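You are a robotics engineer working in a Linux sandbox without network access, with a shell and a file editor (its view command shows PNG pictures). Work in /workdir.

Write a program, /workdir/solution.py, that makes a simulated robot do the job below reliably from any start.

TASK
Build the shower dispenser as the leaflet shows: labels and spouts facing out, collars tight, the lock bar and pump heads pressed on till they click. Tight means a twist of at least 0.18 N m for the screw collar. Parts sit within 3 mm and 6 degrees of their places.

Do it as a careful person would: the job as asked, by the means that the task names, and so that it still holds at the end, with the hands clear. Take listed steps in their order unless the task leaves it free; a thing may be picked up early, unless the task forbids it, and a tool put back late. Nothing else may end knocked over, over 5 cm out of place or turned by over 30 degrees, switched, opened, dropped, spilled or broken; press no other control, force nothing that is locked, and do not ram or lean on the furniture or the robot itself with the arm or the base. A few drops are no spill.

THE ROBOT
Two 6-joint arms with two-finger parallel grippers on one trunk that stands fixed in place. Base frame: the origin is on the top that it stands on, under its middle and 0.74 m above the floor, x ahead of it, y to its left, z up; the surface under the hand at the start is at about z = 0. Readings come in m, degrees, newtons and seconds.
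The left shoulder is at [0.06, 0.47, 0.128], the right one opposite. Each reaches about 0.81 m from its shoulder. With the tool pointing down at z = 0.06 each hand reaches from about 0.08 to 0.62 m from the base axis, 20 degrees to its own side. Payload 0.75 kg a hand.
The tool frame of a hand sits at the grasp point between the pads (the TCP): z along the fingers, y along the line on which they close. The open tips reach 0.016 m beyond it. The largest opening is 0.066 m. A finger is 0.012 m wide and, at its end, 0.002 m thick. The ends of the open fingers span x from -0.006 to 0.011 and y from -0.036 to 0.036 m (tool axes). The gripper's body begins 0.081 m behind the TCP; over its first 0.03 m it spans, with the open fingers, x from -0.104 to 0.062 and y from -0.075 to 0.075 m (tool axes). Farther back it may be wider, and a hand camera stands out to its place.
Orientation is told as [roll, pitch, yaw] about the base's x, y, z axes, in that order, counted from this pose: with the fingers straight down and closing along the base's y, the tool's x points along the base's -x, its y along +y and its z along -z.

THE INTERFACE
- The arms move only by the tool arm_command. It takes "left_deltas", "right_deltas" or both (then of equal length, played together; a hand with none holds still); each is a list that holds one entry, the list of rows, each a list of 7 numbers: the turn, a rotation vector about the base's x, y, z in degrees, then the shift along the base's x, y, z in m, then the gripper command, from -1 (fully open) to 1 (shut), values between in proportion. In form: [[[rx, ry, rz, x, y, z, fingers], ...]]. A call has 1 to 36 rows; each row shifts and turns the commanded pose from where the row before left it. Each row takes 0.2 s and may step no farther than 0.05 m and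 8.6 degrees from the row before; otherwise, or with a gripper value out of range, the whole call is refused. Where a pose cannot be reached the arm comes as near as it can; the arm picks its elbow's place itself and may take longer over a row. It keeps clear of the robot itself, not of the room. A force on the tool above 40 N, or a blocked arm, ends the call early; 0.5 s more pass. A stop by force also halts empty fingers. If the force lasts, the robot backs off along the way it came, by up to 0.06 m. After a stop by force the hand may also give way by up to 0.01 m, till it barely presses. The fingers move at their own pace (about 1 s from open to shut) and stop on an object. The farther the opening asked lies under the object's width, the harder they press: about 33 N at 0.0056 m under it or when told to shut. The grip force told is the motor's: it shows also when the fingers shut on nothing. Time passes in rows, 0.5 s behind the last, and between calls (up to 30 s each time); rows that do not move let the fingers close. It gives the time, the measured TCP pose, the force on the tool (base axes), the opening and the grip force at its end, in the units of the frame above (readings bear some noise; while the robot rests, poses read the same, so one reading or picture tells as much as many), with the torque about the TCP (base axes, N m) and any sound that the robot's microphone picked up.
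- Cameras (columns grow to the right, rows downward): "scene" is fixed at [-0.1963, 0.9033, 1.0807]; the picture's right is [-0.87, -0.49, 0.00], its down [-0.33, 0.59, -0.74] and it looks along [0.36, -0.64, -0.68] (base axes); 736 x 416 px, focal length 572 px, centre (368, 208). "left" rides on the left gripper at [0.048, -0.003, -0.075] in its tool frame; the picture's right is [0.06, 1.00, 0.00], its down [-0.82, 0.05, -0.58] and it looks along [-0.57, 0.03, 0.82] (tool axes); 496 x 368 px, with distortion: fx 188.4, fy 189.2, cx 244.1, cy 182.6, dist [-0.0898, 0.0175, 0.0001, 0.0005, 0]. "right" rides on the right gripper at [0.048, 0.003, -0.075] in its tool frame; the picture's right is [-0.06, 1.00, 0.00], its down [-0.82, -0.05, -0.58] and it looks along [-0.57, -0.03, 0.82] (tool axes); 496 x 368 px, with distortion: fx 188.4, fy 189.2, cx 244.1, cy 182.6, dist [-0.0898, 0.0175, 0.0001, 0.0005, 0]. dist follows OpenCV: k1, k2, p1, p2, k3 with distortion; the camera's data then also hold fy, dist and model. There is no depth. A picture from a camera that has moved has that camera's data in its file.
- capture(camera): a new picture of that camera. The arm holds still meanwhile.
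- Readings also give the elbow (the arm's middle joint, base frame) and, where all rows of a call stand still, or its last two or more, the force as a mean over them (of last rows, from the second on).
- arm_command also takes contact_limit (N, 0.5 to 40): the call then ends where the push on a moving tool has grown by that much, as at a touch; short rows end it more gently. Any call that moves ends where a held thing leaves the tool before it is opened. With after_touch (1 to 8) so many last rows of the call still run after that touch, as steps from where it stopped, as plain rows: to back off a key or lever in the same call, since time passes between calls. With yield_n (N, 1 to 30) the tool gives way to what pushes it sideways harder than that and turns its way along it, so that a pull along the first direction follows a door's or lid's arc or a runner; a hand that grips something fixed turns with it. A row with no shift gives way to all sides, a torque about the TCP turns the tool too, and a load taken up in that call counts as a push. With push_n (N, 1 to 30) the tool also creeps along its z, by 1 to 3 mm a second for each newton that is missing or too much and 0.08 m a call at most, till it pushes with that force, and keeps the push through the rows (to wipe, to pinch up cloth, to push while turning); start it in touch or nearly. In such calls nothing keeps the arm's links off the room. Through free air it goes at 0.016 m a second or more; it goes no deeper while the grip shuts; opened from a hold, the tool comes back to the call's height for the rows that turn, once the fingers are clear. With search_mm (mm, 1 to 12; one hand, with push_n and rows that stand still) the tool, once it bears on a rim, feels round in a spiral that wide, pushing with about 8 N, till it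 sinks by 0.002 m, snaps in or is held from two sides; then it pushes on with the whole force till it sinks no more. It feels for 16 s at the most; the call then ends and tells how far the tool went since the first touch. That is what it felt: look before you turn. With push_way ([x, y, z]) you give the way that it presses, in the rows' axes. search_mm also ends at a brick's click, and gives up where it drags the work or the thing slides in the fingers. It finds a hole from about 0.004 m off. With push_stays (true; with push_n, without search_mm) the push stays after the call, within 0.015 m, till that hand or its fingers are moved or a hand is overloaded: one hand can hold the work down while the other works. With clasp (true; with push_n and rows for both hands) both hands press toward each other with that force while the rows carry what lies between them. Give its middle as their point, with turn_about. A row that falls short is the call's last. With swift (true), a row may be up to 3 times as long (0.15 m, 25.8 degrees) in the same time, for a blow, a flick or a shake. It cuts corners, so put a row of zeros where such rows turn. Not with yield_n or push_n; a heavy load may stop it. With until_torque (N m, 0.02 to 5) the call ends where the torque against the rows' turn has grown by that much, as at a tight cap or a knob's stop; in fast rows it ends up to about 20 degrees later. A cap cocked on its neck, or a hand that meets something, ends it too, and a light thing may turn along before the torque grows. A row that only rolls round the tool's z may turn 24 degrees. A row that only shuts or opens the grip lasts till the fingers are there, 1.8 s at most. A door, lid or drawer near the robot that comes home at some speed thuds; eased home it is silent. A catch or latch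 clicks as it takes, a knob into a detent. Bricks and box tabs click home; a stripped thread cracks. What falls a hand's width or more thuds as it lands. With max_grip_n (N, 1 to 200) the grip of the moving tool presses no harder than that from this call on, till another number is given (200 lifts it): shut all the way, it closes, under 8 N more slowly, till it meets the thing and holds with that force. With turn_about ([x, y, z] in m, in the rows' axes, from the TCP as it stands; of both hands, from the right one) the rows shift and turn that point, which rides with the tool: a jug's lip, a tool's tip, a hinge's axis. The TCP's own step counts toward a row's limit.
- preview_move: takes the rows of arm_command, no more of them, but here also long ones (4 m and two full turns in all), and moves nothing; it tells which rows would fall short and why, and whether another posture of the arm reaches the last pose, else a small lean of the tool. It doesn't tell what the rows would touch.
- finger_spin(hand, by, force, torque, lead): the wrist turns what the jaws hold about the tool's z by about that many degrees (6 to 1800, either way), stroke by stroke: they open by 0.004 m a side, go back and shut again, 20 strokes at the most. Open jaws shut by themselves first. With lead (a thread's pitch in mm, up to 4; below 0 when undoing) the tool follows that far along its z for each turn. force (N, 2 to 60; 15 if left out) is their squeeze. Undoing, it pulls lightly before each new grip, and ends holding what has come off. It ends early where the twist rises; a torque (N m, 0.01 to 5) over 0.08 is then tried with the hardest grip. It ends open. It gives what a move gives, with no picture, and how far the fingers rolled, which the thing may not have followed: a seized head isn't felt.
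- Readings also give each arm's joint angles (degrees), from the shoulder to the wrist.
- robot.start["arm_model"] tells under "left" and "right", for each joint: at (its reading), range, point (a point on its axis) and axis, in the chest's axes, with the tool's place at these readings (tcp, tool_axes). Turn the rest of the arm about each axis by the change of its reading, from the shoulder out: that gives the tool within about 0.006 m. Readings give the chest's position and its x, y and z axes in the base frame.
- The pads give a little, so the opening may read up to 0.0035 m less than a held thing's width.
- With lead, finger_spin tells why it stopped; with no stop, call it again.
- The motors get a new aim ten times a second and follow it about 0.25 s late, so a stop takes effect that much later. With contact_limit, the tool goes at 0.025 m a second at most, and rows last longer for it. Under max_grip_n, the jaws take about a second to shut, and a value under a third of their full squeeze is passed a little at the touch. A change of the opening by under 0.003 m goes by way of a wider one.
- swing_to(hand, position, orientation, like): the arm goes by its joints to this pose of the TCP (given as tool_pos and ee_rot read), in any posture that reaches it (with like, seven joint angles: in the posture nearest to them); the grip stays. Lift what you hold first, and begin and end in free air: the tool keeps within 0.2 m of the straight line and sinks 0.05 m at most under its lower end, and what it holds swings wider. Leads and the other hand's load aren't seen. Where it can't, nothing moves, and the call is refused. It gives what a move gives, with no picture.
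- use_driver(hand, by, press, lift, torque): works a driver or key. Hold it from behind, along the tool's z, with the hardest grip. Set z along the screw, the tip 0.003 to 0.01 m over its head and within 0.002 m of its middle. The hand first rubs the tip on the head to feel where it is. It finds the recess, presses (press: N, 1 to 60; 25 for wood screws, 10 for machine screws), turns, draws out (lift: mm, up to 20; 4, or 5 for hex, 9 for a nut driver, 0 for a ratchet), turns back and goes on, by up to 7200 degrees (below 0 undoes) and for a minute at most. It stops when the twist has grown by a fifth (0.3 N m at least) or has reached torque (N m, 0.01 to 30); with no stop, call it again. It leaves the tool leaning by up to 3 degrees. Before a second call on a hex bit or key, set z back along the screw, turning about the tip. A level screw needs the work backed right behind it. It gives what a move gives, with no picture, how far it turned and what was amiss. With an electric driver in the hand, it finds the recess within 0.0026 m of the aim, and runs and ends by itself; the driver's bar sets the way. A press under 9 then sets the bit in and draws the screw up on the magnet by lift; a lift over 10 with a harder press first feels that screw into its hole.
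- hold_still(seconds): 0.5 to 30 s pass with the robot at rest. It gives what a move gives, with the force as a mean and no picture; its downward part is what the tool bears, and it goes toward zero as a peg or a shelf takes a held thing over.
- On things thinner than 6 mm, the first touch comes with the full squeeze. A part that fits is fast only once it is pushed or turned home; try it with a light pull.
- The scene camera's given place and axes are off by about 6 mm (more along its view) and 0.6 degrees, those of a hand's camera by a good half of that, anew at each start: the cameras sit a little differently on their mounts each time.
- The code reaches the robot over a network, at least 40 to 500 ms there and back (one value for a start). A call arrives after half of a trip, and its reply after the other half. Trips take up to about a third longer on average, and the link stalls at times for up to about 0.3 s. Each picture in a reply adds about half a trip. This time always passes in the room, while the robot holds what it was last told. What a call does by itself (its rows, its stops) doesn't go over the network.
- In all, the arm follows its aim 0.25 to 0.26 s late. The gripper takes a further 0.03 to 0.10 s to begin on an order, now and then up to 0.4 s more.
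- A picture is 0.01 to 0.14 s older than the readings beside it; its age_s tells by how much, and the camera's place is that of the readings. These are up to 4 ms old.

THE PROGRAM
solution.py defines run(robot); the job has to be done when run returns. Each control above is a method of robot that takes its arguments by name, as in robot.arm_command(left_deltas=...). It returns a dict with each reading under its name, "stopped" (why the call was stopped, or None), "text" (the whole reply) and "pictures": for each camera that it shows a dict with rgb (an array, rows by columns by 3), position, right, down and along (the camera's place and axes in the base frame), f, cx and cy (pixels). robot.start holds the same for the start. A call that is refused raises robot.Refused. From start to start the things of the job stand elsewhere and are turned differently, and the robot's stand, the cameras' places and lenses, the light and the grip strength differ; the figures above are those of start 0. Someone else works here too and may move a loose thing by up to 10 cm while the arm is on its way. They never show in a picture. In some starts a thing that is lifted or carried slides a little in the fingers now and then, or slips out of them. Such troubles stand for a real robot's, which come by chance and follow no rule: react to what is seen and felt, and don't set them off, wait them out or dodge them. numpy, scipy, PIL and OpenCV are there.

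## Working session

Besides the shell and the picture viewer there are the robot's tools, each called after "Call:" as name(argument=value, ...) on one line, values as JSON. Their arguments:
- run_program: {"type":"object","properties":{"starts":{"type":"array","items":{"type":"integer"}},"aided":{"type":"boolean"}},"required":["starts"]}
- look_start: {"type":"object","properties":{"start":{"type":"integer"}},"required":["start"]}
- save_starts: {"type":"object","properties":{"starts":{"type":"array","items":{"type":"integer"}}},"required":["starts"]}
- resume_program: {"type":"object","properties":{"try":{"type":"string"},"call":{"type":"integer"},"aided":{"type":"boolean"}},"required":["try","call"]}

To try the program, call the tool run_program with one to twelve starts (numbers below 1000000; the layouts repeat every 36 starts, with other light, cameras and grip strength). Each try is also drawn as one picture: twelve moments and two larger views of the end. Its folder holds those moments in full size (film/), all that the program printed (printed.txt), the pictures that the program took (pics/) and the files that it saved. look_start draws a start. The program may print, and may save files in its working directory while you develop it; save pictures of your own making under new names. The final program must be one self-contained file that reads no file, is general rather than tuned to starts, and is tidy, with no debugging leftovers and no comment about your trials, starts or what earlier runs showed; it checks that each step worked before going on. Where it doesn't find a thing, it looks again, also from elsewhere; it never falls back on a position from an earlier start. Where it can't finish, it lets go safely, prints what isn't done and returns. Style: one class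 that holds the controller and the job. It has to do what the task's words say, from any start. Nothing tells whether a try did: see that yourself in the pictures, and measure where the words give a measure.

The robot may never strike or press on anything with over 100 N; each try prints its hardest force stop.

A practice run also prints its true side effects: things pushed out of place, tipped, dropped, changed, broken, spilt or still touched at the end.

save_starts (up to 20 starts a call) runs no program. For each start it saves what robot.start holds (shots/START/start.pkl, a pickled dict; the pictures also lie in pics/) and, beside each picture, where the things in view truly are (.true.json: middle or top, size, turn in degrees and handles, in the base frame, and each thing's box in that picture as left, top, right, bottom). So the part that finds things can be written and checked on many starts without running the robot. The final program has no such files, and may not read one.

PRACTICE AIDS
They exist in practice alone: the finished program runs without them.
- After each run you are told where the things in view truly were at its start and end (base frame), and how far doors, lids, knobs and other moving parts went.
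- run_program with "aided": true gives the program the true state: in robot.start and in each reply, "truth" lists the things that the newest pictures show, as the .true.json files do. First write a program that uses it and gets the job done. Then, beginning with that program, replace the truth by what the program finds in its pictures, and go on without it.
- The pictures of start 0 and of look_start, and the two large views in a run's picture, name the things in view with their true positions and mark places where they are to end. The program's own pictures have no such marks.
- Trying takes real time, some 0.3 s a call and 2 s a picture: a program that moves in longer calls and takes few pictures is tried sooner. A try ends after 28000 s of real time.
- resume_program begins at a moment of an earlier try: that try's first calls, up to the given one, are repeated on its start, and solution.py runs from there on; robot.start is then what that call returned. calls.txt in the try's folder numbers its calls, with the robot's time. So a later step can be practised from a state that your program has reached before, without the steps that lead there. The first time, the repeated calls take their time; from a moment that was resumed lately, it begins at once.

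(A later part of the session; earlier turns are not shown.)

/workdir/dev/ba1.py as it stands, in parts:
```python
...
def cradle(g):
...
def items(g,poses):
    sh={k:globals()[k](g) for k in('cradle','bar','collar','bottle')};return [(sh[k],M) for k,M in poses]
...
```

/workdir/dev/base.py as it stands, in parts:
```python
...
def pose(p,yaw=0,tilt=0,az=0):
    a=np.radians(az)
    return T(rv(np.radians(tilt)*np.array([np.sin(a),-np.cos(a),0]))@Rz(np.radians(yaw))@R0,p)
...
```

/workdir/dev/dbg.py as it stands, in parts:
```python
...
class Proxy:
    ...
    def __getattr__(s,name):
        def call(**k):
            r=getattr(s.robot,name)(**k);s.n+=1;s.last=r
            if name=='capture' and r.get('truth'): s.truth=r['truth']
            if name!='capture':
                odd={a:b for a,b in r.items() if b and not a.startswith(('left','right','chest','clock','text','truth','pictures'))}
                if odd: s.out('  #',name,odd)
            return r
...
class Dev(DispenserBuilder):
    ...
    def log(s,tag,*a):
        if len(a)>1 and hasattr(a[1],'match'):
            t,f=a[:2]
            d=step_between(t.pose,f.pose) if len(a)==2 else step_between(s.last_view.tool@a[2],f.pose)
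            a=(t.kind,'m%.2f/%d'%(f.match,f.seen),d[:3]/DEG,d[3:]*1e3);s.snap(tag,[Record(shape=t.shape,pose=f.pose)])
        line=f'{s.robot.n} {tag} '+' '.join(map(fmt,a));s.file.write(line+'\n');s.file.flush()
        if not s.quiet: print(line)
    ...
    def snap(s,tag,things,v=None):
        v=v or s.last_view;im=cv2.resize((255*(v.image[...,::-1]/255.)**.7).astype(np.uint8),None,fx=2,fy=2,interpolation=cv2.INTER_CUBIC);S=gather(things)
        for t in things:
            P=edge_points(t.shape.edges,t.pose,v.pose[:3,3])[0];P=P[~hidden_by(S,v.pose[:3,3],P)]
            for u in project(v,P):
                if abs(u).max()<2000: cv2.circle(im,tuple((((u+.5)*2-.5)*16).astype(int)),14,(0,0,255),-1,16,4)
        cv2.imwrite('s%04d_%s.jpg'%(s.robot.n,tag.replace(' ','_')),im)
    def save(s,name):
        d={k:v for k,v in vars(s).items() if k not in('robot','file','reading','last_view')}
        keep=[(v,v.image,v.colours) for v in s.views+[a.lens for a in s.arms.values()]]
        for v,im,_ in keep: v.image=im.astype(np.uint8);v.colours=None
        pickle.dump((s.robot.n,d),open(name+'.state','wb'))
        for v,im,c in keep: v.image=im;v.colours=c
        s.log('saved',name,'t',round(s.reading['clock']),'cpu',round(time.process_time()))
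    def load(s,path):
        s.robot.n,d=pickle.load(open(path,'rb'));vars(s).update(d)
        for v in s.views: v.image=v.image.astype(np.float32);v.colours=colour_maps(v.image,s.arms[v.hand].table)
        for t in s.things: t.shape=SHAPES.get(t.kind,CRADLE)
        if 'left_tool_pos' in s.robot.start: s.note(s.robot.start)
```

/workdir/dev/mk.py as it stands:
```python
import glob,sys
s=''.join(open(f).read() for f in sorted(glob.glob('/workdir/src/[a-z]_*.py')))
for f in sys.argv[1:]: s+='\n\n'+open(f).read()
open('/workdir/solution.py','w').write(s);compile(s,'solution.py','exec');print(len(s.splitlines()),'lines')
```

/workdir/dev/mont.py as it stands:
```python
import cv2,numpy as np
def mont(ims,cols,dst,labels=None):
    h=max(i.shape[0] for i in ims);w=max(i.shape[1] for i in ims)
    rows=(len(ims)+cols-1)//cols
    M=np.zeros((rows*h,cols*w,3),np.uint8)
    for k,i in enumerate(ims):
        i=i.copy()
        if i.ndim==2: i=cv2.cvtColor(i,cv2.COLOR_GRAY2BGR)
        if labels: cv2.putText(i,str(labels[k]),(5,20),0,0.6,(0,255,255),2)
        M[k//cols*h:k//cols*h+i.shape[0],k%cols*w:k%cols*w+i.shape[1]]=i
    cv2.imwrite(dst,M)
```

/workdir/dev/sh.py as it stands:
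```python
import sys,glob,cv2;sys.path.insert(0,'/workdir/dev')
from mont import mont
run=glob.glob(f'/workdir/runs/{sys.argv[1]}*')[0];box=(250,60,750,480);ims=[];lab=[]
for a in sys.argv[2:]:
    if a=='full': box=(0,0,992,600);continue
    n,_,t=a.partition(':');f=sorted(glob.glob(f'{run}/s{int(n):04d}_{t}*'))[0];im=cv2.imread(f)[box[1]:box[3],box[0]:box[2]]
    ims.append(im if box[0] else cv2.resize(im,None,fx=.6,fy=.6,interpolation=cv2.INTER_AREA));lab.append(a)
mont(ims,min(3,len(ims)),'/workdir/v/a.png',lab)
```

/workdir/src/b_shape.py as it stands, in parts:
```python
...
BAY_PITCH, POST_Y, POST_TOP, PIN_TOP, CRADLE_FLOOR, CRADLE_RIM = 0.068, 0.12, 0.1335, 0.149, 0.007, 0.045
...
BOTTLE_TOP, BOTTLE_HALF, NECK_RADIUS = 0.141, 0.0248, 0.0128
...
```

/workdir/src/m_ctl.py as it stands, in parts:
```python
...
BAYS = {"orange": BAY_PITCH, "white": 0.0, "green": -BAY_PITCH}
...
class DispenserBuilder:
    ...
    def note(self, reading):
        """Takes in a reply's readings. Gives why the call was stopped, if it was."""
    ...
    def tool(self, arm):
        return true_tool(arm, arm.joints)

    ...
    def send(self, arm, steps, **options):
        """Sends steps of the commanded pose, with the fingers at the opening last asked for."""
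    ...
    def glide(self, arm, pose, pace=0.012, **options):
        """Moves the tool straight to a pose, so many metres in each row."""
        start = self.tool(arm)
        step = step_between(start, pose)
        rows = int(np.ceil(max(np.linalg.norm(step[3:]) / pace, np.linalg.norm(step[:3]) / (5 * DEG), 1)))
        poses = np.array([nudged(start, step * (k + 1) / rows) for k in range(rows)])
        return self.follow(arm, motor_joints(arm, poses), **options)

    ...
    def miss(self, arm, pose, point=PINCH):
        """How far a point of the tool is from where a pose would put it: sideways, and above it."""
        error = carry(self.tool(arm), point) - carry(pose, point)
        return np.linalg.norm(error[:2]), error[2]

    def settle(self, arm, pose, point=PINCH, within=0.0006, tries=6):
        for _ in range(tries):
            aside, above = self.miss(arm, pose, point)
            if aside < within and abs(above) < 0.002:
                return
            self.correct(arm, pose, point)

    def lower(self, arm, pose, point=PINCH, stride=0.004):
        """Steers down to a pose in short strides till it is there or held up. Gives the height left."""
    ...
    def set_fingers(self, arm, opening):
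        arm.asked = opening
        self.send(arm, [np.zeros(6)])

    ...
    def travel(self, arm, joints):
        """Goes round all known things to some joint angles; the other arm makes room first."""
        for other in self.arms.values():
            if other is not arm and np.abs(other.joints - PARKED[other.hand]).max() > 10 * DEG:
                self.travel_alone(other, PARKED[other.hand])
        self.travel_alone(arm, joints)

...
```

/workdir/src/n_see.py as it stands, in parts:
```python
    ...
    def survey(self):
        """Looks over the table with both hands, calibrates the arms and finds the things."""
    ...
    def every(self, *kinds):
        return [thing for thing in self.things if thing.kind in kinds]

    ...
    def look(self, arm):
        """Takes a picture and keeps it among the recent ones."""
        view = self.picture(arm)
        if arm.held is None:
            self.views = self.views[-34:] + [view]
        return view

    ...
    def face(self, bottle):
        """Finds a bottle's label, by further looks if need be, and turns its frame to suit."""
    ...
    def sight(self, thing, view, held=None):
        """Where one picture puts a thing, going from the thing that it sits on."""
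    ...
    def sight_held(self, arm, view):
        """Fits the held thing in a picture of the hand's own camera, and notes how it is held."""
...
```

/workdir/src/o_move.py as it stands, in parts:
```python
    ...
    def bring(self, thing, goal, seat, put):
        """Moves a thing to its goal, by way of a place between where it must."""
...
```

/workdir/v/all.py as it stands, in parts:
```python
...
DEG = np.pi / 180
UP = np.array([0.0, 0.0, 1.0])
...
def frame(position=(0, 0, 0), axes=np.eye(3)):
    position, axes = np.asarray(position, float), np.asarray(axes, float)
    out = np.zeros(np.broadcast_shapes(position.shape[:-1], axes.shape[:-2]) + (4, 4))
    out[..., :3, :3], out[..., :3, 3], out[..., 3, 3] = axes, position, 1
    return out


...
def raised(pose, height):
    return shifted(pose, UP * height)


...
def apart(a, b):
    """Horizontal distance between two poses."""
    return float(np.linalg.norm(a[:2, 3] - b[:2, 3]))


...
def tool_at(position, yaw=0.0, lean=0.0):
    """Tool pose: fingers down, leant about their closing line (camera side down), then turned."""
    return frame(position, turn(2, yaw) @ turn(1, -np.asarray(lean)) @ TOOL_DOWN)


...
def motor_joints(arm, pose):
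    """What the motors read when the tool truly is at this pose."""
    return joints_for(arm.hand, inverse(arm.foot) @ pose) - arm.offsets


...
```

View /workdir/start0/pics/000_scene.png

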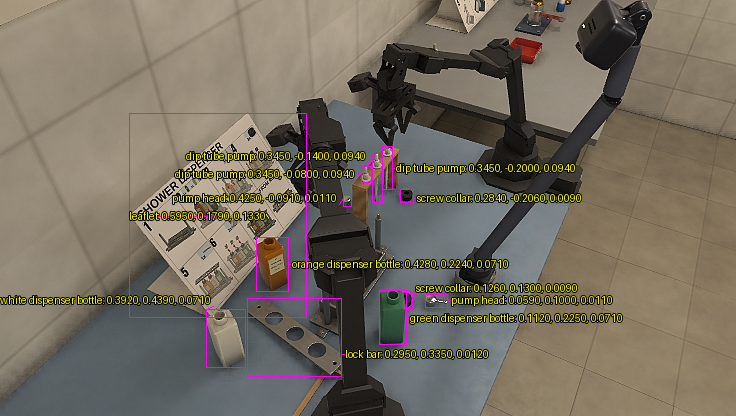

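```bash
cd /workdir && python3 dev/sh.py 016_start3 147 156:held 156:seat 158 172 175 187:held 195 212; for s in 11 13; do grep -v "^[0-9]* at\|width" runs/016_start$s/log.txt | cut -c1-110; done
```

```text
60 saved survey t 106 cpu 36
62 move orange left 66.2 (0 0) (0 0) True
65 pick sight orange m0.95/65 [ 0.  -0.1  0.1] [-0.5 -0.  -0.5]
78 held orange m0.85/53 [-0.1  0.3  0.2] [-0.8 -0.2 -0.1]
78 seat cradle m0.95/225 [-0.1  0.   0. ] [ 0.3  0.4 -0.2]
86 entry (0.8 42.7)
89 in -5.3 (1.2 22.7)
93 down 3.6 (4.3 1.6)
96 left orange m0.91/65 [ 0.7  0.3 -0.3] [-1.4  2.3 -0.4]
96 move white left 0.2 (1 19) (1 19) True
98 pick sight white m0.91/65 [-0.  -0.1  0.2] [-0.3  0.1  0.3]
111 held white m0.77/51 [-0.2  0.4 -0.2] [-0.8 -0.8  0.8]
111 seat cradle m0.74/45 [ 0.  -0.  -0.1] [ 0.3 -0.2  0.1]
118 entry (0.6 44.4)
121 in -4.5 (2.7 23.5)
125 down 4.1 (1.9 2.1)
128 left white m0.79/61 [0.3 0.5 1. ] [-1.2  1.4  0.3]
128 move green left 1.5 (2 18) (2 18) True
131 pick sight green m0.84/62 [ 0.  -0.2 -0.1] [-0.1  1.2 -0.1]
141 held green m0.73/52 [-0.7  0.1  0.2] [-0.4 -1.2  0.4]
141 seat cradle m0.59/7 [-0.  0.  0.] [0.9 0.  0.1]
149 entry (1.0 44.6)
153 in -1.4 (0.9 26.6)
159 down 3.2 (3.4 1.2)
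162 left green m0.82/59 [-0.1  0.2 -0.7] [-0.2 -0.4 -0.3]
162 move pump right 3.5 (4 3) (4 5) True
166 pick sight pump m0.87/46 [ 0.  -0.1  0. ] [-0.1  0.4  0. ]
175 held pump m0.79/39 [-2.1  0.7 -0.2] [-0.6 -2.4 -1.7]
175 seat orange m0.97/32 [-0.  -0.  -0.4] [-0.4 -0.  -0.1]
179 entry (0.6 133.4)
180  pump m0.83/39 [-1.2  0.5  0. ] [-0.   0.6 -0.3]
190 down 0.9 (0.6 -1.1)
193 left pump m0.76/39 [-0.1  0.2 -0.3] [-0.  -0.6 -0.1]
193 move pump right 1.4 (2 2) (2 4) True
196 pick sight pump m0.94/52 [0.  0.1 0. ] [ 1.  -0.5 -0.2]
205 held pump m0.81/37 [-1.8  1.2 -0.1] [-0.9 -1.8 -1.1]
205 seat white m0.79/66 [ 0.  -0.  -1.9] [-0.2 -0.8  0. ]
209 entry (0.7 132.9)
210  pump m0.85/37 [-1.8  1.1  0.1] [ 0.4 -0.2 -0.1]
219 down -0.2 (0.9 -2.2)
222 left pump m0.74/38 [ 0.1 -0.2 -2.7] [0.6 0.9 0.2]
222 move pump right 0.2 (1 1) (1 4) True
225 pick sight pump m0.84/48 [0.2 0.  0. ] [-0.1  0.1 -0.3]
234 held pump m0.92/35 [-2.8  1.7 -0.1] [-0.9 -1.6 -0. ]
234 seat green m0.90/70 [0.  0.7 0.4] [-2.   1.4  0. ]
236 entry (1.2 132.8)
237  pump m0.86/37 [-1.2  0.8  0. ] [ 0.1 -0.1 -0.4]
248 down 1.6 (0.8 -0.4)
251 left pump m0.82/38 [-0.1  0.2 -0. ] [-0.6 -0.4  0.3]
251 saved pumps t 445 cpu 42
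60 saved survey t 94 cpu 36
60 move orange left 0.6 (7 11) (7 11) True
63 pick sight orange m0.97/40 [0.  0.  0.1] [-0.7 -0.1 -0.2]
73 held orange m0.80/29 [ 0.1  0.1 -0. ] [-0.5  0.4  0.7]
73 seat cradle m0.96/208 [ 0.1 -0.1  0. ] [0.3 0.3 0.4]
81 entry (1.0 43.0)
84 in -1.3 (0.3 26.7)
88 down 3.1 (1.6 1.1)
91 left orange m0.97/40 [-0.  -0.1  0.1] [0.4 0.4 0.3]
91 move white left 2.6 (8 5) (8 5) True
94 pick sight white m0.95/38 [ 0.  -0.  -0.3] [-0.3  0.2  0.5]
104 held white m0.90/26 [-1.   0.  -0.1] [ 0.3 -1.4 -4.2]
104 seat cradle m0.97/101 [0. 0. 0.] [-0.1  0.4  0. ]
110 entry (0.6 43.8)
112 in -6.3 (1.3 21.7)
116 down 5.2 (1.4 3.2)
119 left white m0.88/40 [ 0.3 -0.  -0.3] [-0.  -0.2 -0.4]
119 move green right 2.2 (3 3) (3 3) True
123 pick sight green m0.74/57 [ 0.2 -0.  -0.3] [-0.3  0.3 -0.4]
133 held green m0.70/54 [-0.6  1.1 -0.5] [-1.7 -0.6 -0.3]
133 seat cradle m0.96/94 [-0.1  0.   0.1] [-0.   0.2  0.2]
141 entry (1.7 44.8)
144 in 0.2 (0.7 28.2)
147 down 8.5 (5.4 6.5)
150 left green m0.46/59 [ 0.3 -0.5 -0.6] [-1.1 -2.2  0.1]
150 move pump right 0.7 (7 19) (7 18) True
152 pick sight pump m0.88/42 [ 0.  -0.1 -0.1] [-0.4 -0.3 -0.5]
161 held pump m0.88/16 [ 1.4 -0.3  0.2] [-0.1  0.3  0.6]
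161 seat orange m1.00/41 [-0.1  0.  -0.4] [-0.2 -0.6  0.4]
162 entry (1.5 134.5)
163  pump m0.66/17 [-0.1 -1.2  0.7] [ 0.5  0.2 -0.2]
174 down 1.2 (0.5 -0.8)
177 left pump m0.88/42 [ 0.  -0.  -0.2] [-0.5 -0.7  0.2]
177 move pump right 0.2 (1 1) (1 5) True
180 pick sight pump m0.94/47 [-0.  0.  0.] [ 0.2 -0.3 -0.4]
189 held pump m0.72/37 [-3.2  1.2 -0.2] [-0.5 -1.7 -0.2]
189 seat white m0.98/57 [0.2 0.2 1.3] [-0.8  0.1  0.1]
192 entry (1.0 131.0)
193  pump m0.83/37 [-2.2  0.8 -0.1] [-0.4 -0.3 -0.2]
202 down 0.3 (0.9 -1.7)
205 left pump m0.89/38 [0.1 0.1 0.2] [-0.1  0.8  0.4]
205 move pump right 181.7 (0 0) (0 3) True
208 pick sight pump m0.82/40 [-0.1 -0.2 -0.1] [-0.3 -0.1 -0.1]
217 held pump m0.90/31 [-2.   2.1 -0. ] [-0.9 -0.9  0.1]
217 seat green m0.80/40 [-0.   0.1  0.5] [-0.1  0.1 -0. ]
221 entry (1.2 133.7)
222  pump m0.91/33 [-0.4  0.5 -0. ] [-0.3 -0.2 -0.7]
233 down -0.8 (0.5 -2.8)
236 left pump m0.93/40 [ 0.1 -0.4  2.6] [-0.1  1.  -0.3]
236 saved pumps t 387 cpu 42
```

View /workdir/v/a.png

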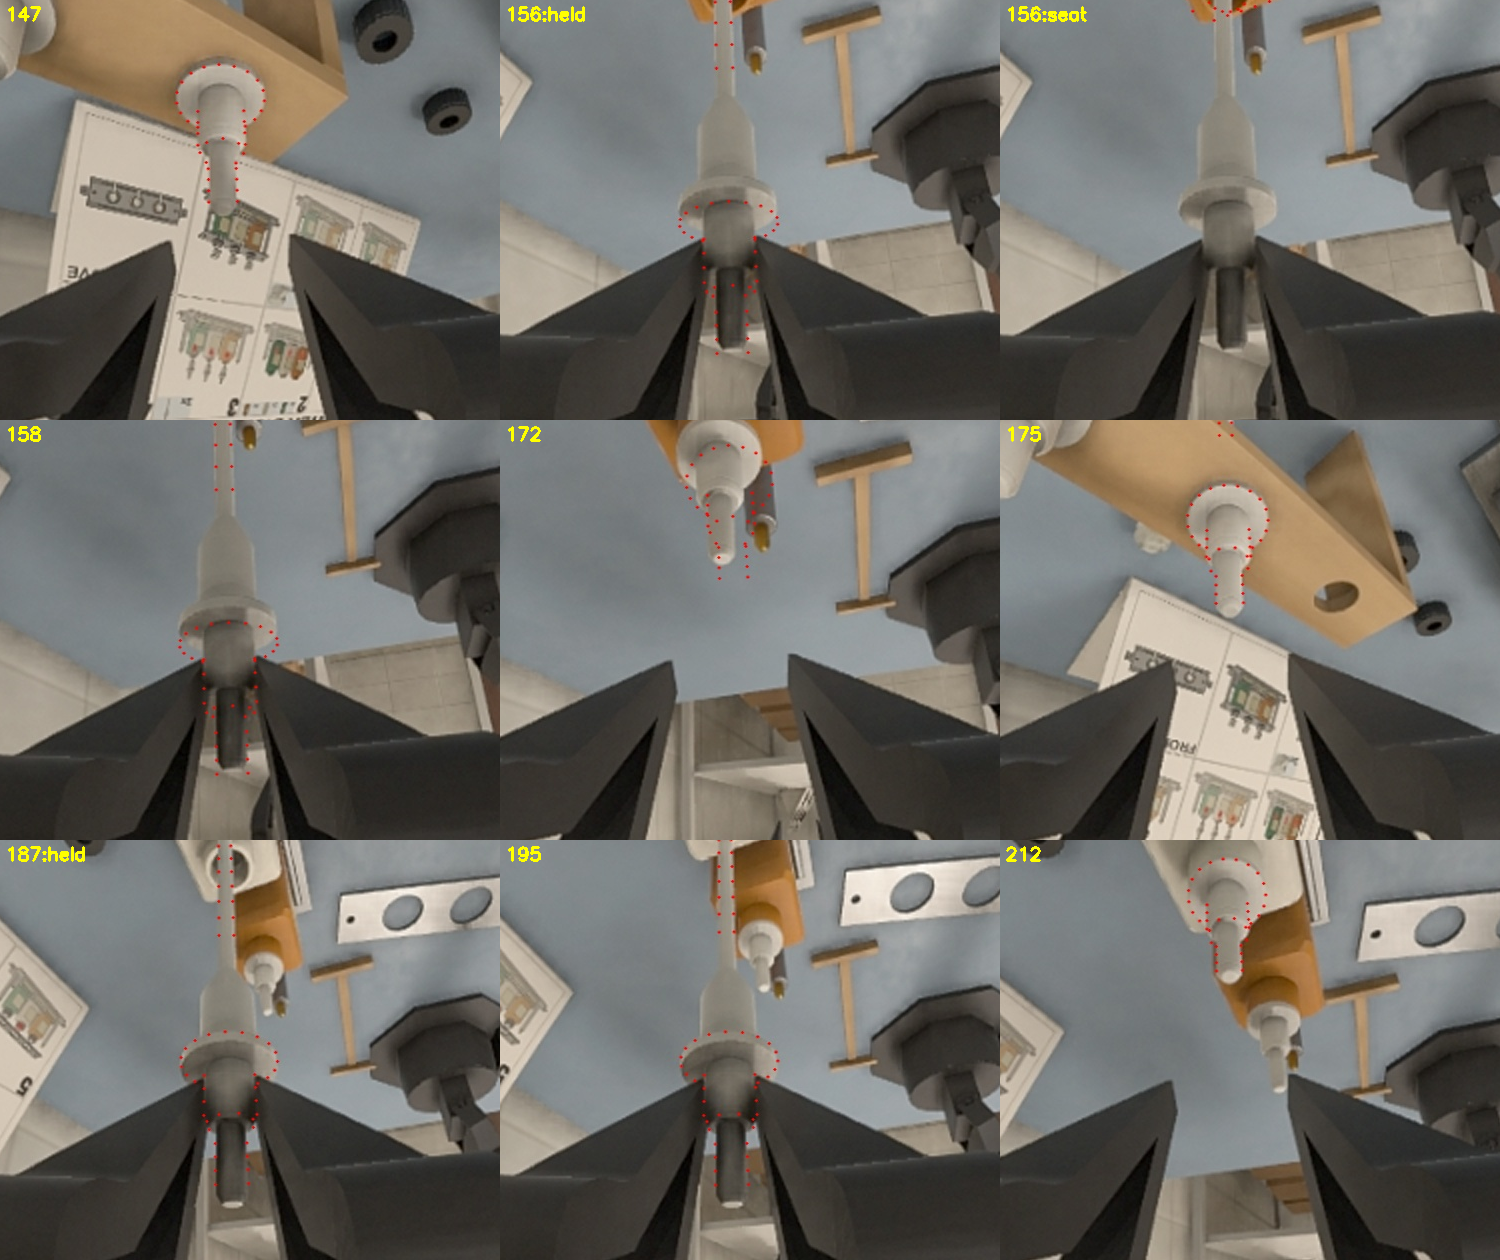

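```bash
cd /workdir && cat > dev/ex9.py <<'EOF'
def tr(B,*names):
    B.robot.capture(camera='scene')
    for t in B.robot.truth if isinstance(B.robot.truth,list) else B.robot.truth.get('scene',[]):
        if any(n in str(t.get('name','')) for n in names): print('   T',{k:v for k,v in t.items() if 'box' not in k and k!='size'})
def run(robot):
    B=Dev(robot);B.load('/workdir/runs/016_start13/pumps.state')
    pump=[p for p in B.every('pump') if p.seat.kind=='green'][0]
    print([ (c.pose[:3,3]*1e3) for c in B.every('collar')], pump.pose[:3,3]*1e3)
    collar=min(B.every('collar'),key=lambda c:apart(c.pose,pump.pose)+(c.pose[1,3]>0))
    def put(arm,target):
        foot=arm.hold[:3,3]
        B.settle(arm,raised(target,0.056),foot,0.0008);B.log('entry',B.miss(arm,target,foot))
        B.glide(arm,raised(target,0.04),0.006)
        B.settle(arm,raised(target,0.038),foot,0.0004);B.log('boss',B.miss(arm,target,foot))
        B.lower(arm,target,foot);B.log('down',B.miss(arm,target,foot),arm.force,arm.lead/DEG)
        B.log('h',arm.held,B.sight_held(arm,B.look(arm)))
        B.send(arm,[np.zeros(6)]*3,push_n=10,search_mm=3,push_way=[0,0,-1]);arm.lead=np.zeros(6)
        print(B.reading['text'][:300]);B.log('searched',B.miss(arm,target,foot),arm.force)
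        B.log('h',arm.held,B.sight_held(arm,B.look(arm)))
    B.bring(collar,pump.pose@frame(-0.013*UP),pump,put)
    print(type(B.robot.truth),str(B.robot.truth)[:600])
    B.save('collar')
EOF
python3 dev/mk.py dev/dbg.py dev/ex9.py
```

```text
1495 lines
```

Call:
resume_program(try="016_start13", call=236, aided=true)

```text
start 13: the program ran to its end; ended at 455 s after 42 calls; force stops 2, the hardest at 50 N; side effects: none; picture: runs/017_start13/film.png
truly, at the start (base frame, m): orange dispenser bottle middle [0.049, 0.189, 0.071], turned 53.0 degrees; dip tube pump middle [0.395, -0.33, 0.094], turned -90.0 degrees; white dispenser bottle middle [0.421, 0.306, 0.071], turned 125.0 degrees; dip tube pump middle [0.395, -0.39, 0.094], turned -90.0 degrees; green dispenser bottle middle [0.409, 0.066, 0.071], turned -72.0 degrees; dip tube pump middle [0.395, -0.45, 0.094], turned -90.0 degrees; screw collar middle [0.323, -0.388, 0.009], turned -36.0 degrees; pump head middle [0.422, -0.007, 0.011], turned 109.0 degrees; screw collar middle [0.383, -0.088, 0.009], turned 138.0 degrees; pump head middle [0.211, -0.292, 0.011], turned 95.0 degrees; screw collar middle [0.412, -0.227, 0.009], turned -155.0 degrees; pump head middle [0.2, -0.217, 0.011], turned -74.0 degrees; lock bar middle [0.155, 0.006, 0.003], turned -77.0 degrees
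truly, at the end (base frame, m): orange dispenser bottle middle [0.3, -0.032, 0.079], turned -90.0 degrees; dip tube pump middle [0.299, -0.031, 0.107], turned -105.0 degrees; white dispenser bottle middle [0.3, -0.1, 0.079], turned -91.0 degrees; dip tube pump middle [0.301, -0.099, 0.107], turned -26.0 degrees; green dispenser bottle middle [0.301, -0.168, 0.079], turned -91.0 degrees; dip tube pump middle [0.229, -0.26, 0.009], turned -4.0 degrees; screw collar middle [0.323, -0.388, 0.009], turned -36.0 degrees; pump head middle [0.422, -0.007, 0.011], turned 109.0 degrees; screw collar middle [0.3, -0.168, 0.152], turned 109.0 degrees; pump head middle [0.18, -0.296, 0.011], turned -109.0 degrees; screw collar middle [0.412, -0.227, 0.009], turned -155.0 degrees; pump head middle [0.199, -0.217, 0.011], turned -74.0 degrees; lock bar middle [0.155, 0.006, 0.003], turned -77.0 degrees; leaflet middle [0.646, -0.035, 0.133], turned -93.0 degrees
ry (1.2 56.6)
257   # arm_command {'stops so far': '2, the hardest at 50 N'}
258   # arm_command {'stops so far': '2, the hardest at 50 N'}
259   # arm_command {'stops so far': '2, the hardest at 50 N'}
260   # arm_command {'stops so far': '2, the hardest at 50 N'}
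261   # arm_command {'stops so far': '2, the hardest at 50 N'}
262   # arm_command {'stops so far': '2, the hardest at 50 N'}
263   # arm_command {'stops so far': '2, the hardest at 50 N'}
263 boss (0.5 37.2)
264   # arm_command {'stops so far': '2, the hardest at 50 N'}
265   # arm_command {'stops so far': '2, the hardest at 50 N'}
266   # arm_command {'stops so far': '2, the hardest at 50 N'}
267   # arm_command {'stops so far': '2, the hardest at 50 N'}
268   # arm_command {'stops so far': '2, the hardest at 50 N'}
269   # arm_command {'stops so far': '2, the hardest at 50 N'}
270   # arm_command {'stops so far': '2, the hardest at 50 N'}
271   # arm_command {'stops so far': '2, the hardest at 50 N'}
272   # arm_command {'stops so far': '2, the hardest at 50 N'}
272 down (0.7 3.9) [ 2.5 -0.3 21.6] [ 0.6 -1.8  2.4 -0.6 -1.7  0.1]
273 h collar m0.78/23 [0. 0. 0.] [0. 0. 0.]
274   # arm_command {'the right tool went since the first touch': [-0.0011, -0.0007, -0.0007], 'stops so far': '2, the hardest at 50 N'}
clock: 450.6
left_tool_pos: [0.2946, 0.5, 0.2788]
left_ee_rot: [-0.9, 0.6, -90.0]
left_force: [-0.4, 0.1, 0.3]
left_mean force: [-0.01, -0.02, 0.05]
left_torque: [0.04, -0.02, -0.02]
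left_opening: 0.0432
left_grip_force: 0.0
left_joint angles: [-6.7, -21.9, 0.0, 102.3, -0.8, 100.4, -96.9]
left_elbow
274 searched (0.6 3.2) [2.9 1.4 9.3]
275 h collar m0.83/23 [0. 0. 0.] [0. 0. 0.]
276   # arm_command {'stops so far': '2, the hardest at 50 N'}
277   # arm_command {'stops so far': '2, the hardest at 50 N'}
278 left collar m0.97/30 [0.  0.  0.1] [-0.5 -0.7  0.1]
<class 'list'> [{'name': 'orange dispenser bottle', 'centre': [0.3, -0.032, 0.079], 'size': [0.05, 0.05, 0.141], 'yaw': -90.0, 'tilt': 0, 'foot_top_z': [0.008, 0.149]}, {'name': 'dip tube pump', 'centre': [0.299, -0.031, 0.107], 'size': [0.026, 0.026, 0.165], 'yaw': -105.0, 'tilt': 0, 'foot_top_z': [0.024, 0.189]}, {'name': 'white dispenser bottle', 'centre': [0.3, -0.1, 0.079], 'size': [0.05, 0.05, 0.141], 'yaw': -91.0, 'tilt': 0, 'foot_top_z': [0.008, 0.149]}, {'name': 'dip tube pump', 'centre': [0.301, -0.099, 0.107], 'size': [0.026, 0.026, 0.165], 'yaw': -26.0, 'tilt': 0, 'foot_top_z': [0.024, 0.189]}, {
278 saved collar t 455 cpu 3
```

```bash
cd /workdir && grep -v "stops so far': '2, the hardest at 50 N'}$" runs/017_start13/log.txt | cut -c1-200; grep -n -i "stop" runs/017_start13/calls.txt | head; sed -n 225,245p runs/017_start13/calls.txt | cut -c1-150;  sed -n 225,240p runs/016_start13/calls.txt | cut -c1-150; head -c 600 runs/017_start13/printed.txt
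```

```text
236 move collar right 0.5 (7 3) (7 22) True
239 pick sight collar m0.80/26 [-0. -0.  1.] [-0.6 -0.1 -0.1]
244 at (1.3 0.2)
245 width 32.8
249 held collar m0.76/24 [0. 0. 0.] [1.  0.5 0.7]
249 seat pump m0.45/41 [-0.2  0.3  2.7] [-0.3  0.3 -0.4]
256 entry (1.2 56.6)
263 boss (0.5 37.2)
272 down (0.7 3.9) [ 2.5 -0.3 21.6] [ 0.6 -1.8  2.4 -0.6 -1.7  0.1]
273 h collar m0.78/23 [0. 0. 0.] [0. 0. 0.]
274 searched (0.6 3.2) [2.9 1.4 9.3]
275 h collar m0.83/23 [0. 0. 0.] [0. 0. 0.]
278 left collar m0.97/30 [0.  0.  0.1] [-0.5 -0.7  0.1]
278 saved collar t 455 cpu 3
225 371.8 s arm_command
226 372.9 s arm_command
227 374.1 s arm_command
228 376.1 s arm_command
229 377.3 s arm_command
230 378.5 s arm_command
231 379.7 s arm_command
232 380.9 s arm_command
233 382.0 s arm_command
234 384.0 s arm_command
235 386.0 s arm_command
236 386.1 s capture
237 389.3 s arm_command
238 391.1 s arm_command
239 391.2 s capture
240 392.7 s arm_command
241 393.9 s arm_command
242 395.1 s arm_command
243 396.3 s arm_command
244 397.5 s arm_command
245 399.2 s arm_command
225 372.6 s arm_command
226 373.9 s arm_command
227 375.1 s arm_command
228 377.9 s arm_command
229 379.0 s arm_command
230 380.2 s arm_command
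231 381.4 s arm_command
232 382.6 s arm_command
233 383.9 s arm_command
234 384.9 s arm_command
235 386.9 s arm_command
236 386.9 s capture
[array([ 324.9, -386.3,   -0.1]), array([384.2, -86. ,  -0.4]), array([ 414.3, -225.3,   -0.1])] [ 301.8 -165.1  151.6]
236 move collar right 0.5 (7 3) (7 22) True
237   # arm_command {'stops so far': '2, the hardest at 50 N'}
238   # arm_command {'stops so far': '2, the hardest at 50 N'}
239 pick sight collar m0.80/26 [-0. -0.  1.] [-0.6 -0.1 -0.1]
240   # arm_command {'stops so far': '2, the hardest at 50 N'}
241   # arm_command {'stops so far': '2, the hardest at 50 N'}
242   # arm_command {'stops so far': '2, the hardest at 50 N'}
243   # arm_command {'stops so far': '2, the hardest at 50 
```

View /workdir/runs/017_start13/film.png

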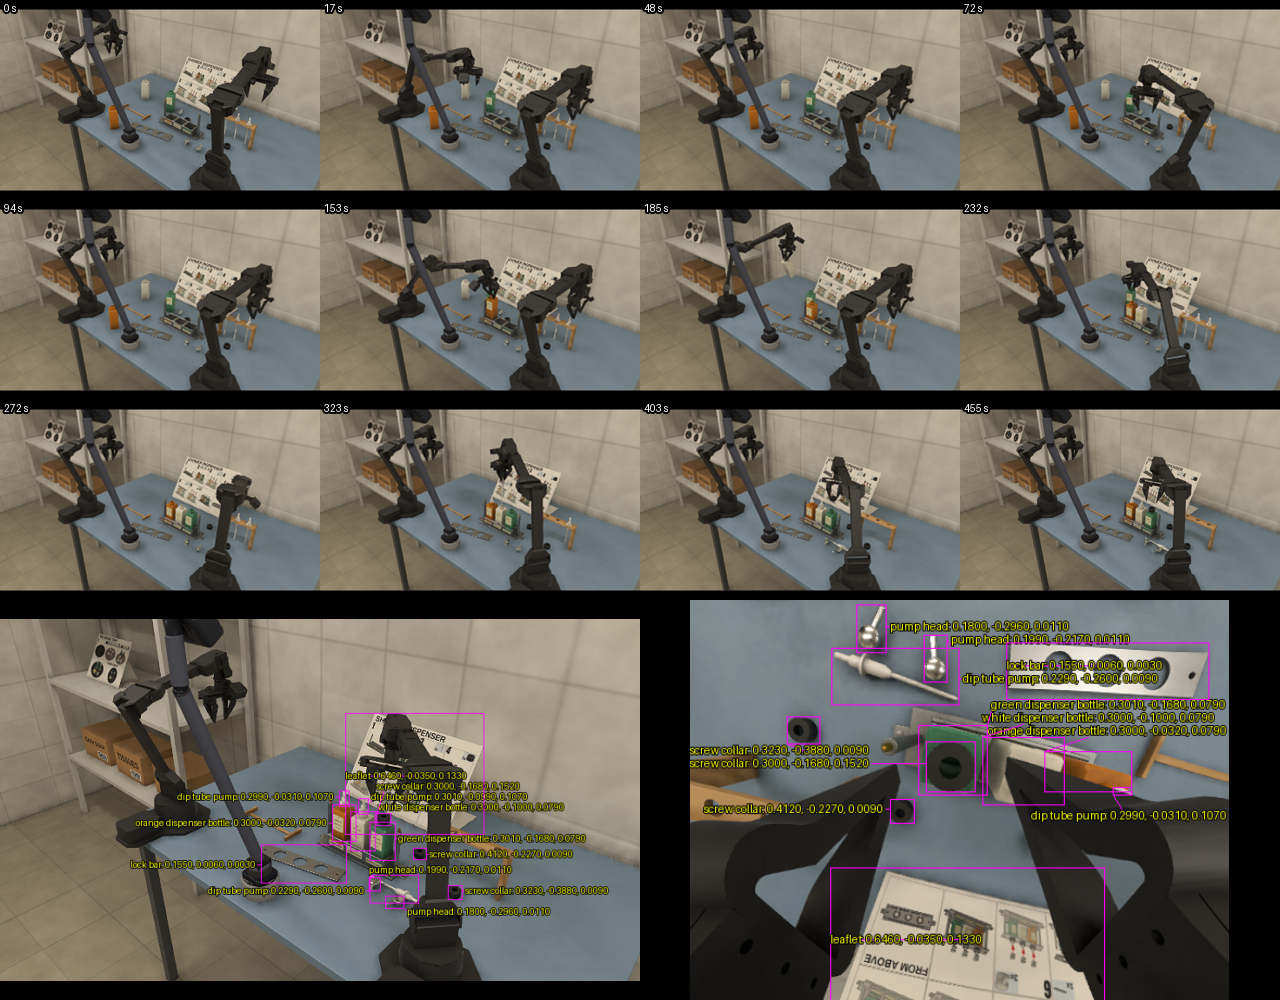

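```bash
cd /workdir && sed -i "s/'text','truth','pictures'))}/'text','truth','pictures','stops so far'))}/" dev/dbg.py && cat > dev/ex9.py <<'EOF'
def tr(B,*names):
    B.robot.capture(camera='scene')
    for t in B.robot.truth:
        if any(n in t['name'] for n in names) and t['centre'][2]>.1: B.log('   T',t['name'],t['centre'],t['yaw'],t['tilt'],t['foot_top_z'])
def run(robot):
    B=Dev(robot);B.quiet=True;B.survey()
    k='green';B.face(B.every(k)[0]);b=B.every(k)[0]
    B.bring(b,B.cradle.pose@frame((0,BAYS[k],CRADLE_FLOOR)),B.cradle,B.set_bottle)
    pump=sorted(B.every('pump'),key=lambda t:-t.pose[1,3])[0];B.bring(pump,b.pose@frame(BOTTLE_TOP*UP),b,B.set_pump)
    collar=min(B.every('collar'),key=lambda c:apart(c.pose,pump.pose)+(c.pose[1,3]>0))
    def put(arm,target):
        foot=arm.hold[:3,3];B.quiet=False
        B.settle(arm,raised(target,0.056),foot,0.001);B.log('entry',B.miss(arm,target,foot))
        B.glide(arm,raised(target,0.04),0.006)
        B.settle(arm,raised(target,0.038),foot,0.0005);B.log('boss',B.miss(arm,target,foot))
        B.lower(arm,target,foot);B.log('down',B.miss(arm,target,foot),arm.force,arm.lead/DEG)
        B.send(arm,[np.zeros(6)]*3,push_n=10,search_mm=3,push_way=[0,0,-1]);arm.lead=np.zeros(6)
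        B.log('searched',B.miss(arm,target,foot),arm.force)
    B.bring(collar,pump.pose@frame(-0.013*UP),pump,put);tr(B,'collar')
    arm=B.arms['right']
    gs=tool_at(collar.pose[:3,3]+0.016*UP,np.arange(0,360,10)*DEG);q=motor_joints(arm,gs);g=gs[np.abs(q[:,5]+40*DEG).argmin()]
    arm.asked=.05;B.travel(arm,motor_joints(arm,raised(g,0.03)));f=B.sight(collar,B.look(arm));B.log('c',collar,f);collar.pose=f.pose
    g[:3,3]=collar.pose[:3,3]+.016*UP
    B.lower(arm,g,np.zeros(3));B.settle(arm,g,np.zeros(3));B.log('grip',B.miss(arm,g,np.zeros(3)),arm.joints/DEG)
    for i in range(5):
        t0=B.reading['clock']
        B.note(B.robot.finger_spin(hand=arm.hand,by=360,force=15,torque=0.3,lead=3));arm.lead=np.zeros(6)
        B.log('spun',B.miss(arm,g,np.zeros(3)),arm.joints/DEG,arm.opening,arm.force,B.reading['right_torque'],B.reading['clock']-t0);tr(B,'collar')
        B.log('c',collar,B.sight(collar,B.look(arm)))
        if B.reading['stopped']: break
    print(B.reading['text'][-300:])
    B.glide(arm,raised(B.tool(arm),.06))
EOF
python3 dev/mk.py dev/dbg.py dev/ex9.py
```

```text
1505 lines
```

Call:
run_program(starts=[13,3], aided=true)

```text
start 13: the program ran to its end; ended at 381 s after 168 calls; force stops 0; side effects: none; picture: runs/018_start13/film.png
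truly, at the start (base frame, m): orange dispenser bottle middle [0.049, 0.189, 0.071], turned 53.0 degrees; dip tube pump middle [0.395, -0.33, 0.094], turned -90.0 degrees; white dispenser bottle middle [0.421, 0.306, 0.071], turned 125.0 degrees; dip tube pump middle [0.395, -0.39, 0.094], turned -90.0 degrees; green dispenser bottle middle [0.409, 0.066, 0.071], turned -72.0 degrees; dip tube pump middle [0.395, -0.45, 0.094], turned -90.0 degrees; screw collar middle [0.323, -0.388, 0.009], turned -36.0 degrees; pump head middle [0.422, -0.007, 0.011], turned 109.0 degrees; screw collar middle [0.383, -0.088, 0.009], turned 138.0 degrees; pump head middle [0.211, -0.292, 0.011], turned 95.0 degrees; screw collar middle [0.412, -0.227, 0.009], turned -155.0 degrees; pump head middle [0.2, -0.217, 0.011], turned -74.0 degrees; lock bar middle [0.155, 0.006, 0.003], turned -77.0 degrees
truly, at the end (base frame, m): orange dispenser bottle middle [0.049, 0.189, 0.071], turned 53.0 degrees; dip tube pump middle [0.3, -0.169, 0.106], turned -59.0 degrees; white dispenser bottle middle [0.421, 0.306, 0.071], turned 125.0 degrees; dip tube pump middle [0.395, -0.39, 0.094], turned -90.0 degrees; green dispenser bottle middle [0.3, -0.169, 0.079], turned -89.0 degrees; dip tube pump middle [0.395, -0.45, 0.094], turned -90.0 degrees; screw collar middle [0.323, -0.388, 0.009], turned -36.0 degrees; pump head middle [0.422, -0.007, 0.011], turned 109.0 degrees; screw collar middle [0.3, -0.169, 0.146], turned 132.0 degrees; pump head middle [0.211, -0.292, 0.011], turned 95.0 degrees; screw collar middle [0.412, -0.227, 0.009], turned -155.0 degrees; pump head middle [0.2, -0.217, 0.011], turned -74.0 degrees; lock bar middle [0.155, 0.006, 0.003], turned -77.0 degrees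; leaflet middle [0.646, -0.035, 0.133], turned -93.0 degrees
131 entry (0.3 56.6)
138 boss (1.2 38.5)
147 down (1.9 8.0) [-2.7 -1.1 22.1] [-0.   0.3  2.3 -0.6 -1.4 -0.9]
148   # arm_command {'the right tool went since the first touch': [0.0005, 0.0007, -0.001]}
148 searched (2.6 7.1) [ 1.8  3.4 13. ]
151 left collar m0.89/35 [0.1 0.  0. ] [-1.7 -3.5 -0.1]
152    T screw collar [0.301, -0.167, 0.152] 145.0 0 [0.143, 0.162]
154 c collar m0.85/34 [-0.4  0.2  0.1] [-0.3 -0.1 -0.2]
158 grip (0.5 0.0) [ 50.4   6.4  95.1   1.9  79.1 -39.6]
159   # finger_spin {'fingers rolled': 360.0, 'strokes': 3}
159 spun (2.1 -0.2) [ 50.2   6.5  95.    1.8  79.5 139.9] 65.9 [2.3 2.4 1.3] [0.04, 0.04, 0.0] 32.6
160    T screw collar [0.3, -0.168, 0.149] 145.0 0 [0.14, 0.159]
161 c collar m0.56/33 [ 0.6 -0.2 -1.4] [-0.8 -0.7 -0.2]
162   # finger_spin {'fingers rolled': 360.0, 'strokes': 3}
162 spun (0.6 -1.6) [ 50.5   6.5  95.2   1.9  79.2 139.6] 51.0 [-0.5 -0.1  1.2] [-0.07, 0.08, 0.03] 31.0
163    T screw collar [0.3, -0.168, 0.146] 146.0 0 [0.137, 0.156]
164 c collar m0.42/33 [ 0.5 -0.  -0.2] [-0.2  0.6  0.6]
165   # finger_spin {'stopped': 'the twist at the wrist rose to the torque asked for', 'fingers rolled': 138.0, 'strokes': 3}
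165 spun (7.6 1.6) [50.6  8.  92.7  2.  80.4 42.9] 65.9 [-0.3 -1.  -1.1] [0.14, -0.05, -0.04] 40.7
166    T screw collar [0.3, -0.169, 0.146] 133.0 0 [0.137, 0.155]
167 c collar m0.50/33 [ 0.3 -0.1 -0.4] [-1.5 -1.3  0.1]
 0.0
right_joint angles: [50.6, 8.1, 0.0, 92.6, 2.0, 80.4, 42.9]
right_elbow: [0.1252, -0.3926, 0.4177]
chest position: [0.0002, -0.0, 0.1281]
chest axes: [[1.0, 0.0, 0.0], [0.0, 1.0, 0.0], [0.0, 0.0, 1.0]]
fingers rolled: 138.0
strokes: 3
stopped: the twist at the wrist rose to the torque asked for

start 3: the program ran to its end; ended at 403 s after 174 calls; force stops 0; side effects: none; picture: runs/018_start3/film.png
truly, at the start (base frame, m): orange dispenser bottle middle [0.322, 0.157, 0.071], turned 119.0 degrees; dip tube pump middle [0.345, -0.18, 0.094], turned -90.0 degrees; white dispenser bottle middle [0.343, 0.443, 0.071], turned 60.0 degrees; dip tube pump middle [0.345, -0.24, 0.094], turned -90.0 degrees; green dispenser bottle middle [0.282, 0.306, 0.071], turned -179.0 degrees; dip tube pump middle [0.345, -0.3, 0.094], turned -90.0 degrees; screw collar middle [0.371, 0.049, 0.009], turned -33.0 degrees; pump head middle [0.206, -0.383, 0.011], turned -86.0 degrees; screw collar middle [0.086, 0.01, 0.009], turned -86.0 degrees; pump head middle [0.448, -0.205, 0.011], turned -127.0 degrees; screw collar middle [0.356, -0.054, 0.009], turned 127.0 degrees; pump head middle [0.123, -0.101, 0.011], turned 22.0 degrees; lock bar middle [0.057, 0.231, 0.003], turned 170.0 degrees; leaflet middle [0.601, 0.013, 0.133], turned -88.0 degrees
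truly, at the end (base frame, m): orange dispenser bottle middle [0.322, 0.157, 0.071], turned 119.0 degrees; dip tube pump middle [0.25, -0.019, 0.106], turned 178.0 degrees; white dispenser bottle middle [0.343, 0.443, 0.071], turned 60.0 degrees; dip tube pump middle [0.345, -0.24, 0.094], turned -90.0 degrees; green dispenser bottle middle [0.25, -0.018, 0.079], turned -93.0 degrees; dip tube pump middle [0.345, -0.3, 0.094], turned -90.0 degrees; screw collar middle [0.371, 0.049, 0.009], turned -33.0 degrees; pump head middle [0.206, -0.383, 0.011], turned -86.0 degrees; screw collar middle [0.086, 0.01, 0.009], turned -86.0 degrees; pump head middle [0.448, -0.205, 0.011], turned -127.0 degrees; screw collar middle [0.25, -0.018, 0.146], turned 128.0 degrees; pump head middle [0.123, -0.101, 0.011], turned 22.0 degrees; lock bar middle [0.057, 0.231, 0.003], turned 170.0 degrees; leaflet middle [0.601, 0.013, 0.133], turned -88.0 degrees
130 entry (0.6 57.9)
134 boss (0.3 37.8)
143 down (1.7 16.2) [ 1.   4.3 14.8] [ 0.2 -0.1  1.7 -0.3 -1.   0.3]
144   # arm_command {'stopped': 'stopped in row 3 (right hand): it sank and bears again, or is held from two sides; the commanded pose is now the measured one', 'the right tool went since the first touch': [-0.0007, -0.0007, -0.0094], 'stopped in row 3 (right hand)': 'it sank and bears again, or is held from two sides; the commanded pose is now the measured one'}
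144 searched (0.9 6.6) [-1.5 -3.1 -1.5]
147 left collar m0.91/34 [0.4 0.  0.4] [ 0.4 -2.1  0.1]
148    T screw collar [0.251, -0.019, 0.152] 144.0 0 [0.143, 0.162]
150 c collar m0.82/34 [-0.1  0.5 -0. ] [-0.1 -0.7  0.2]
164 grip (0.2 -0.2) [ 68.5  28.7  62.2  -4.6  90.4 -41.1]
165   # finger_spin {'fingers rolled': 360.0, 'strokes': 3}
165 spun (2.4 -1.4) [ 68.8  28.9  62.   -4.7  90.4 138.7] 51.1 [ 0.   0.5 -0.5] [0.07, -0.06, 0.01] 20.6
166    T screw collar [0.25, -0.018, 0.149] 147.0 0 [0.14, 0.159]
167 c collar m0.44/34 [0.1 0.4 1.8] [-0.7  2.3  0.5]
168   # finger_spin {'fingers rolled': 360.0, 'strokes': 7}
168 spun (2.2 -6.0) [ 68.8  28.8  63.2  -4.7  89.4 118.7] 50.5 [1.2 2.1 1.7] [-0.12, 0.1, -0.01] 62.9
169    T screw collar [0.25, -0.018, 0.146] 151.0 0 [0.137, 0.156]
170 c collar m0.33/34 [-0.1  0.3 -0.9] [-1.1  1.5  0.6]
171   # finger_spin {'stopped': 'the twist at the wrist rose to the torque asked for', 'fingers rolled': 109.0, 'strokes': 3}
171 spun (2.8 -0.8) [68.6 29.5 61.  -4.6 91.1 15.2] 66.3 [-2.  -4.6 -1.5] [0.11, -0.09, 0.03] 32.4
172    T screw collar [0.25, -0.018, 0.146] 128.0 0 [0.137, 0.155]
173 c collar m0.32/34 [ 0.1  0.5 -2.8] [-2.1 -0.7  0.1]
0.0
right_joint angles: [68.6, 29.7, 0.0, 60.8, -4.5, 91.2, 15.1]
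right_elbow: [0.1339, -0.285, 0.3589]
chest position: [0.0001, -0.0, 0.1281]
chest axes: [[1.0, 0.0, 0.0], [0.0, 1.0, 0.0], [0.0, 0.0, 1.0]]
fingers rolled: 109.0
strokes: 3
stopped: the twist at the wrist rose to the torque asked for
```

```bash
cd /workdir && ls runs/018_start3 | grep -v jpg; cat > dev/ex9.py <<'EOF'
def tr(B,*names):
    B.robot.capture(camera='scene')
    B.log('   T',*[(t['name'][-9:],str(t['centre']),str(t['yaw']),t['tilt'],str(t['foot_top_z'])) for t in B.robot.truth if any(n in t['name'] for n in names) and (t['centre'][2]>.1 or 'bottle' in t['name'])])
def run(robot):
    B=Dev(robot);B.quiet=True;B.survey()
    k='green';B.face(B.every(k)[0]);b=B.every(k)[0]
    B.bring(b,B.cradle.pose@frame((0,BAYS[k],CRADLE_FLOOR)),B.cradle,B.set_bottle)
    pump=sorted(B.every('pump'),key=lambda t:-t.pose[1,3])[0];B.bring(pump,b.pose@frame(BOTTLE_TOP*UP),b,B.set_pump)
    collar=min(B.every('collar'),key=lambda c:apart(c.pose,pump.pose)+(c.pose[1,3]>0))
    def put(arm,target):
        foot=arm.hold[:3,3]
        B.settle(arm,raised(target,0.048),foot,0.001);B.log('entry',B.miss(arm,target,foot))
        B.glide(arm,raised(target,0.025),0.006)
        B.settle(arm,raised(target,0.022),foot,0.0005);B.log('boss',B.miss(arm,target,foot))
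        left=B.lower(arm,raised(target,-.001),foot);B.log('down',B.miss(arm,target,foot),arm.force,arm.lead/DEG)
        if left>.004:
            B.send(arm,[np.zeros(6)]*3,push_n=10,search_mm=3,push_way=[0,0,-1]);arm.lead=np.zeros(6)
            B.log('searched',B.miss(arm,target,foot),arm.force)
    B.bring(collar,pump.pose@frame(-0.005*UP),pump,put);tr(B,'collar')
    arm=B.arms['right']
    gs=tool_at(collar.pose[:3,3]+0.016*UP,np.arange(0,360,10)*DEG);q=motor_joints(arm,gs);g=gs[np.abs(q[:,5]+40*DEG).argmin()]
    arm.asked=.05;B.travel(arm,motor_joints(arm,raised(g,0.03)));f=B.sight(collar,B.look(arm));B.log('c',collar,f);collar.pose=f.pose
    g[:3,3]=collar.pose[:3,3]+.014*UP
    B.lower(arm,g,np.zeros(3));B.settle(arm,g,np.zeros(3));B.log('grip',B.miss(arm,g,np.zeros(3)),arm.joints/DEG);B.quiet=False
    for by,tq in [(1000,.07),(90,.12),(90,.2),(90,.3),(90,.3),(90,.45),(90,.6),(90,.8),(90,1.1),(90,1.5)]:
        t0=B.reading['clock']
        B.note(B.robot.finger_spin(hand=arm.hand,by=by,force=15,torque=tq,lead=3));arm.lead=np.zeros(6)
        B.log('spun',str(tq),B.miss(arm,g,np.zeros(3)),arm.joints[5]/DEG,arm.opening,round(B.reading['clock']-t0));tr(B,'collar','green')
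        B.look(arm);B.snap('spun',[]);B.set_fingers(arm,.05)
        gg=B.tool(arm);gg[:3,3]=g[:3,3]-.003*UP;B.settle(arm,gg,np.zeros(3))
    B.glide(arm,raised(B.tool(arm),.06))
EOF
python3 dev/mk.py dev/dbg.py dev/ex9.py
```

```text
aims.pkl
calls.txt
film
film.png
log.txt
pics
printed.txt
solution.py
1504 lines
```

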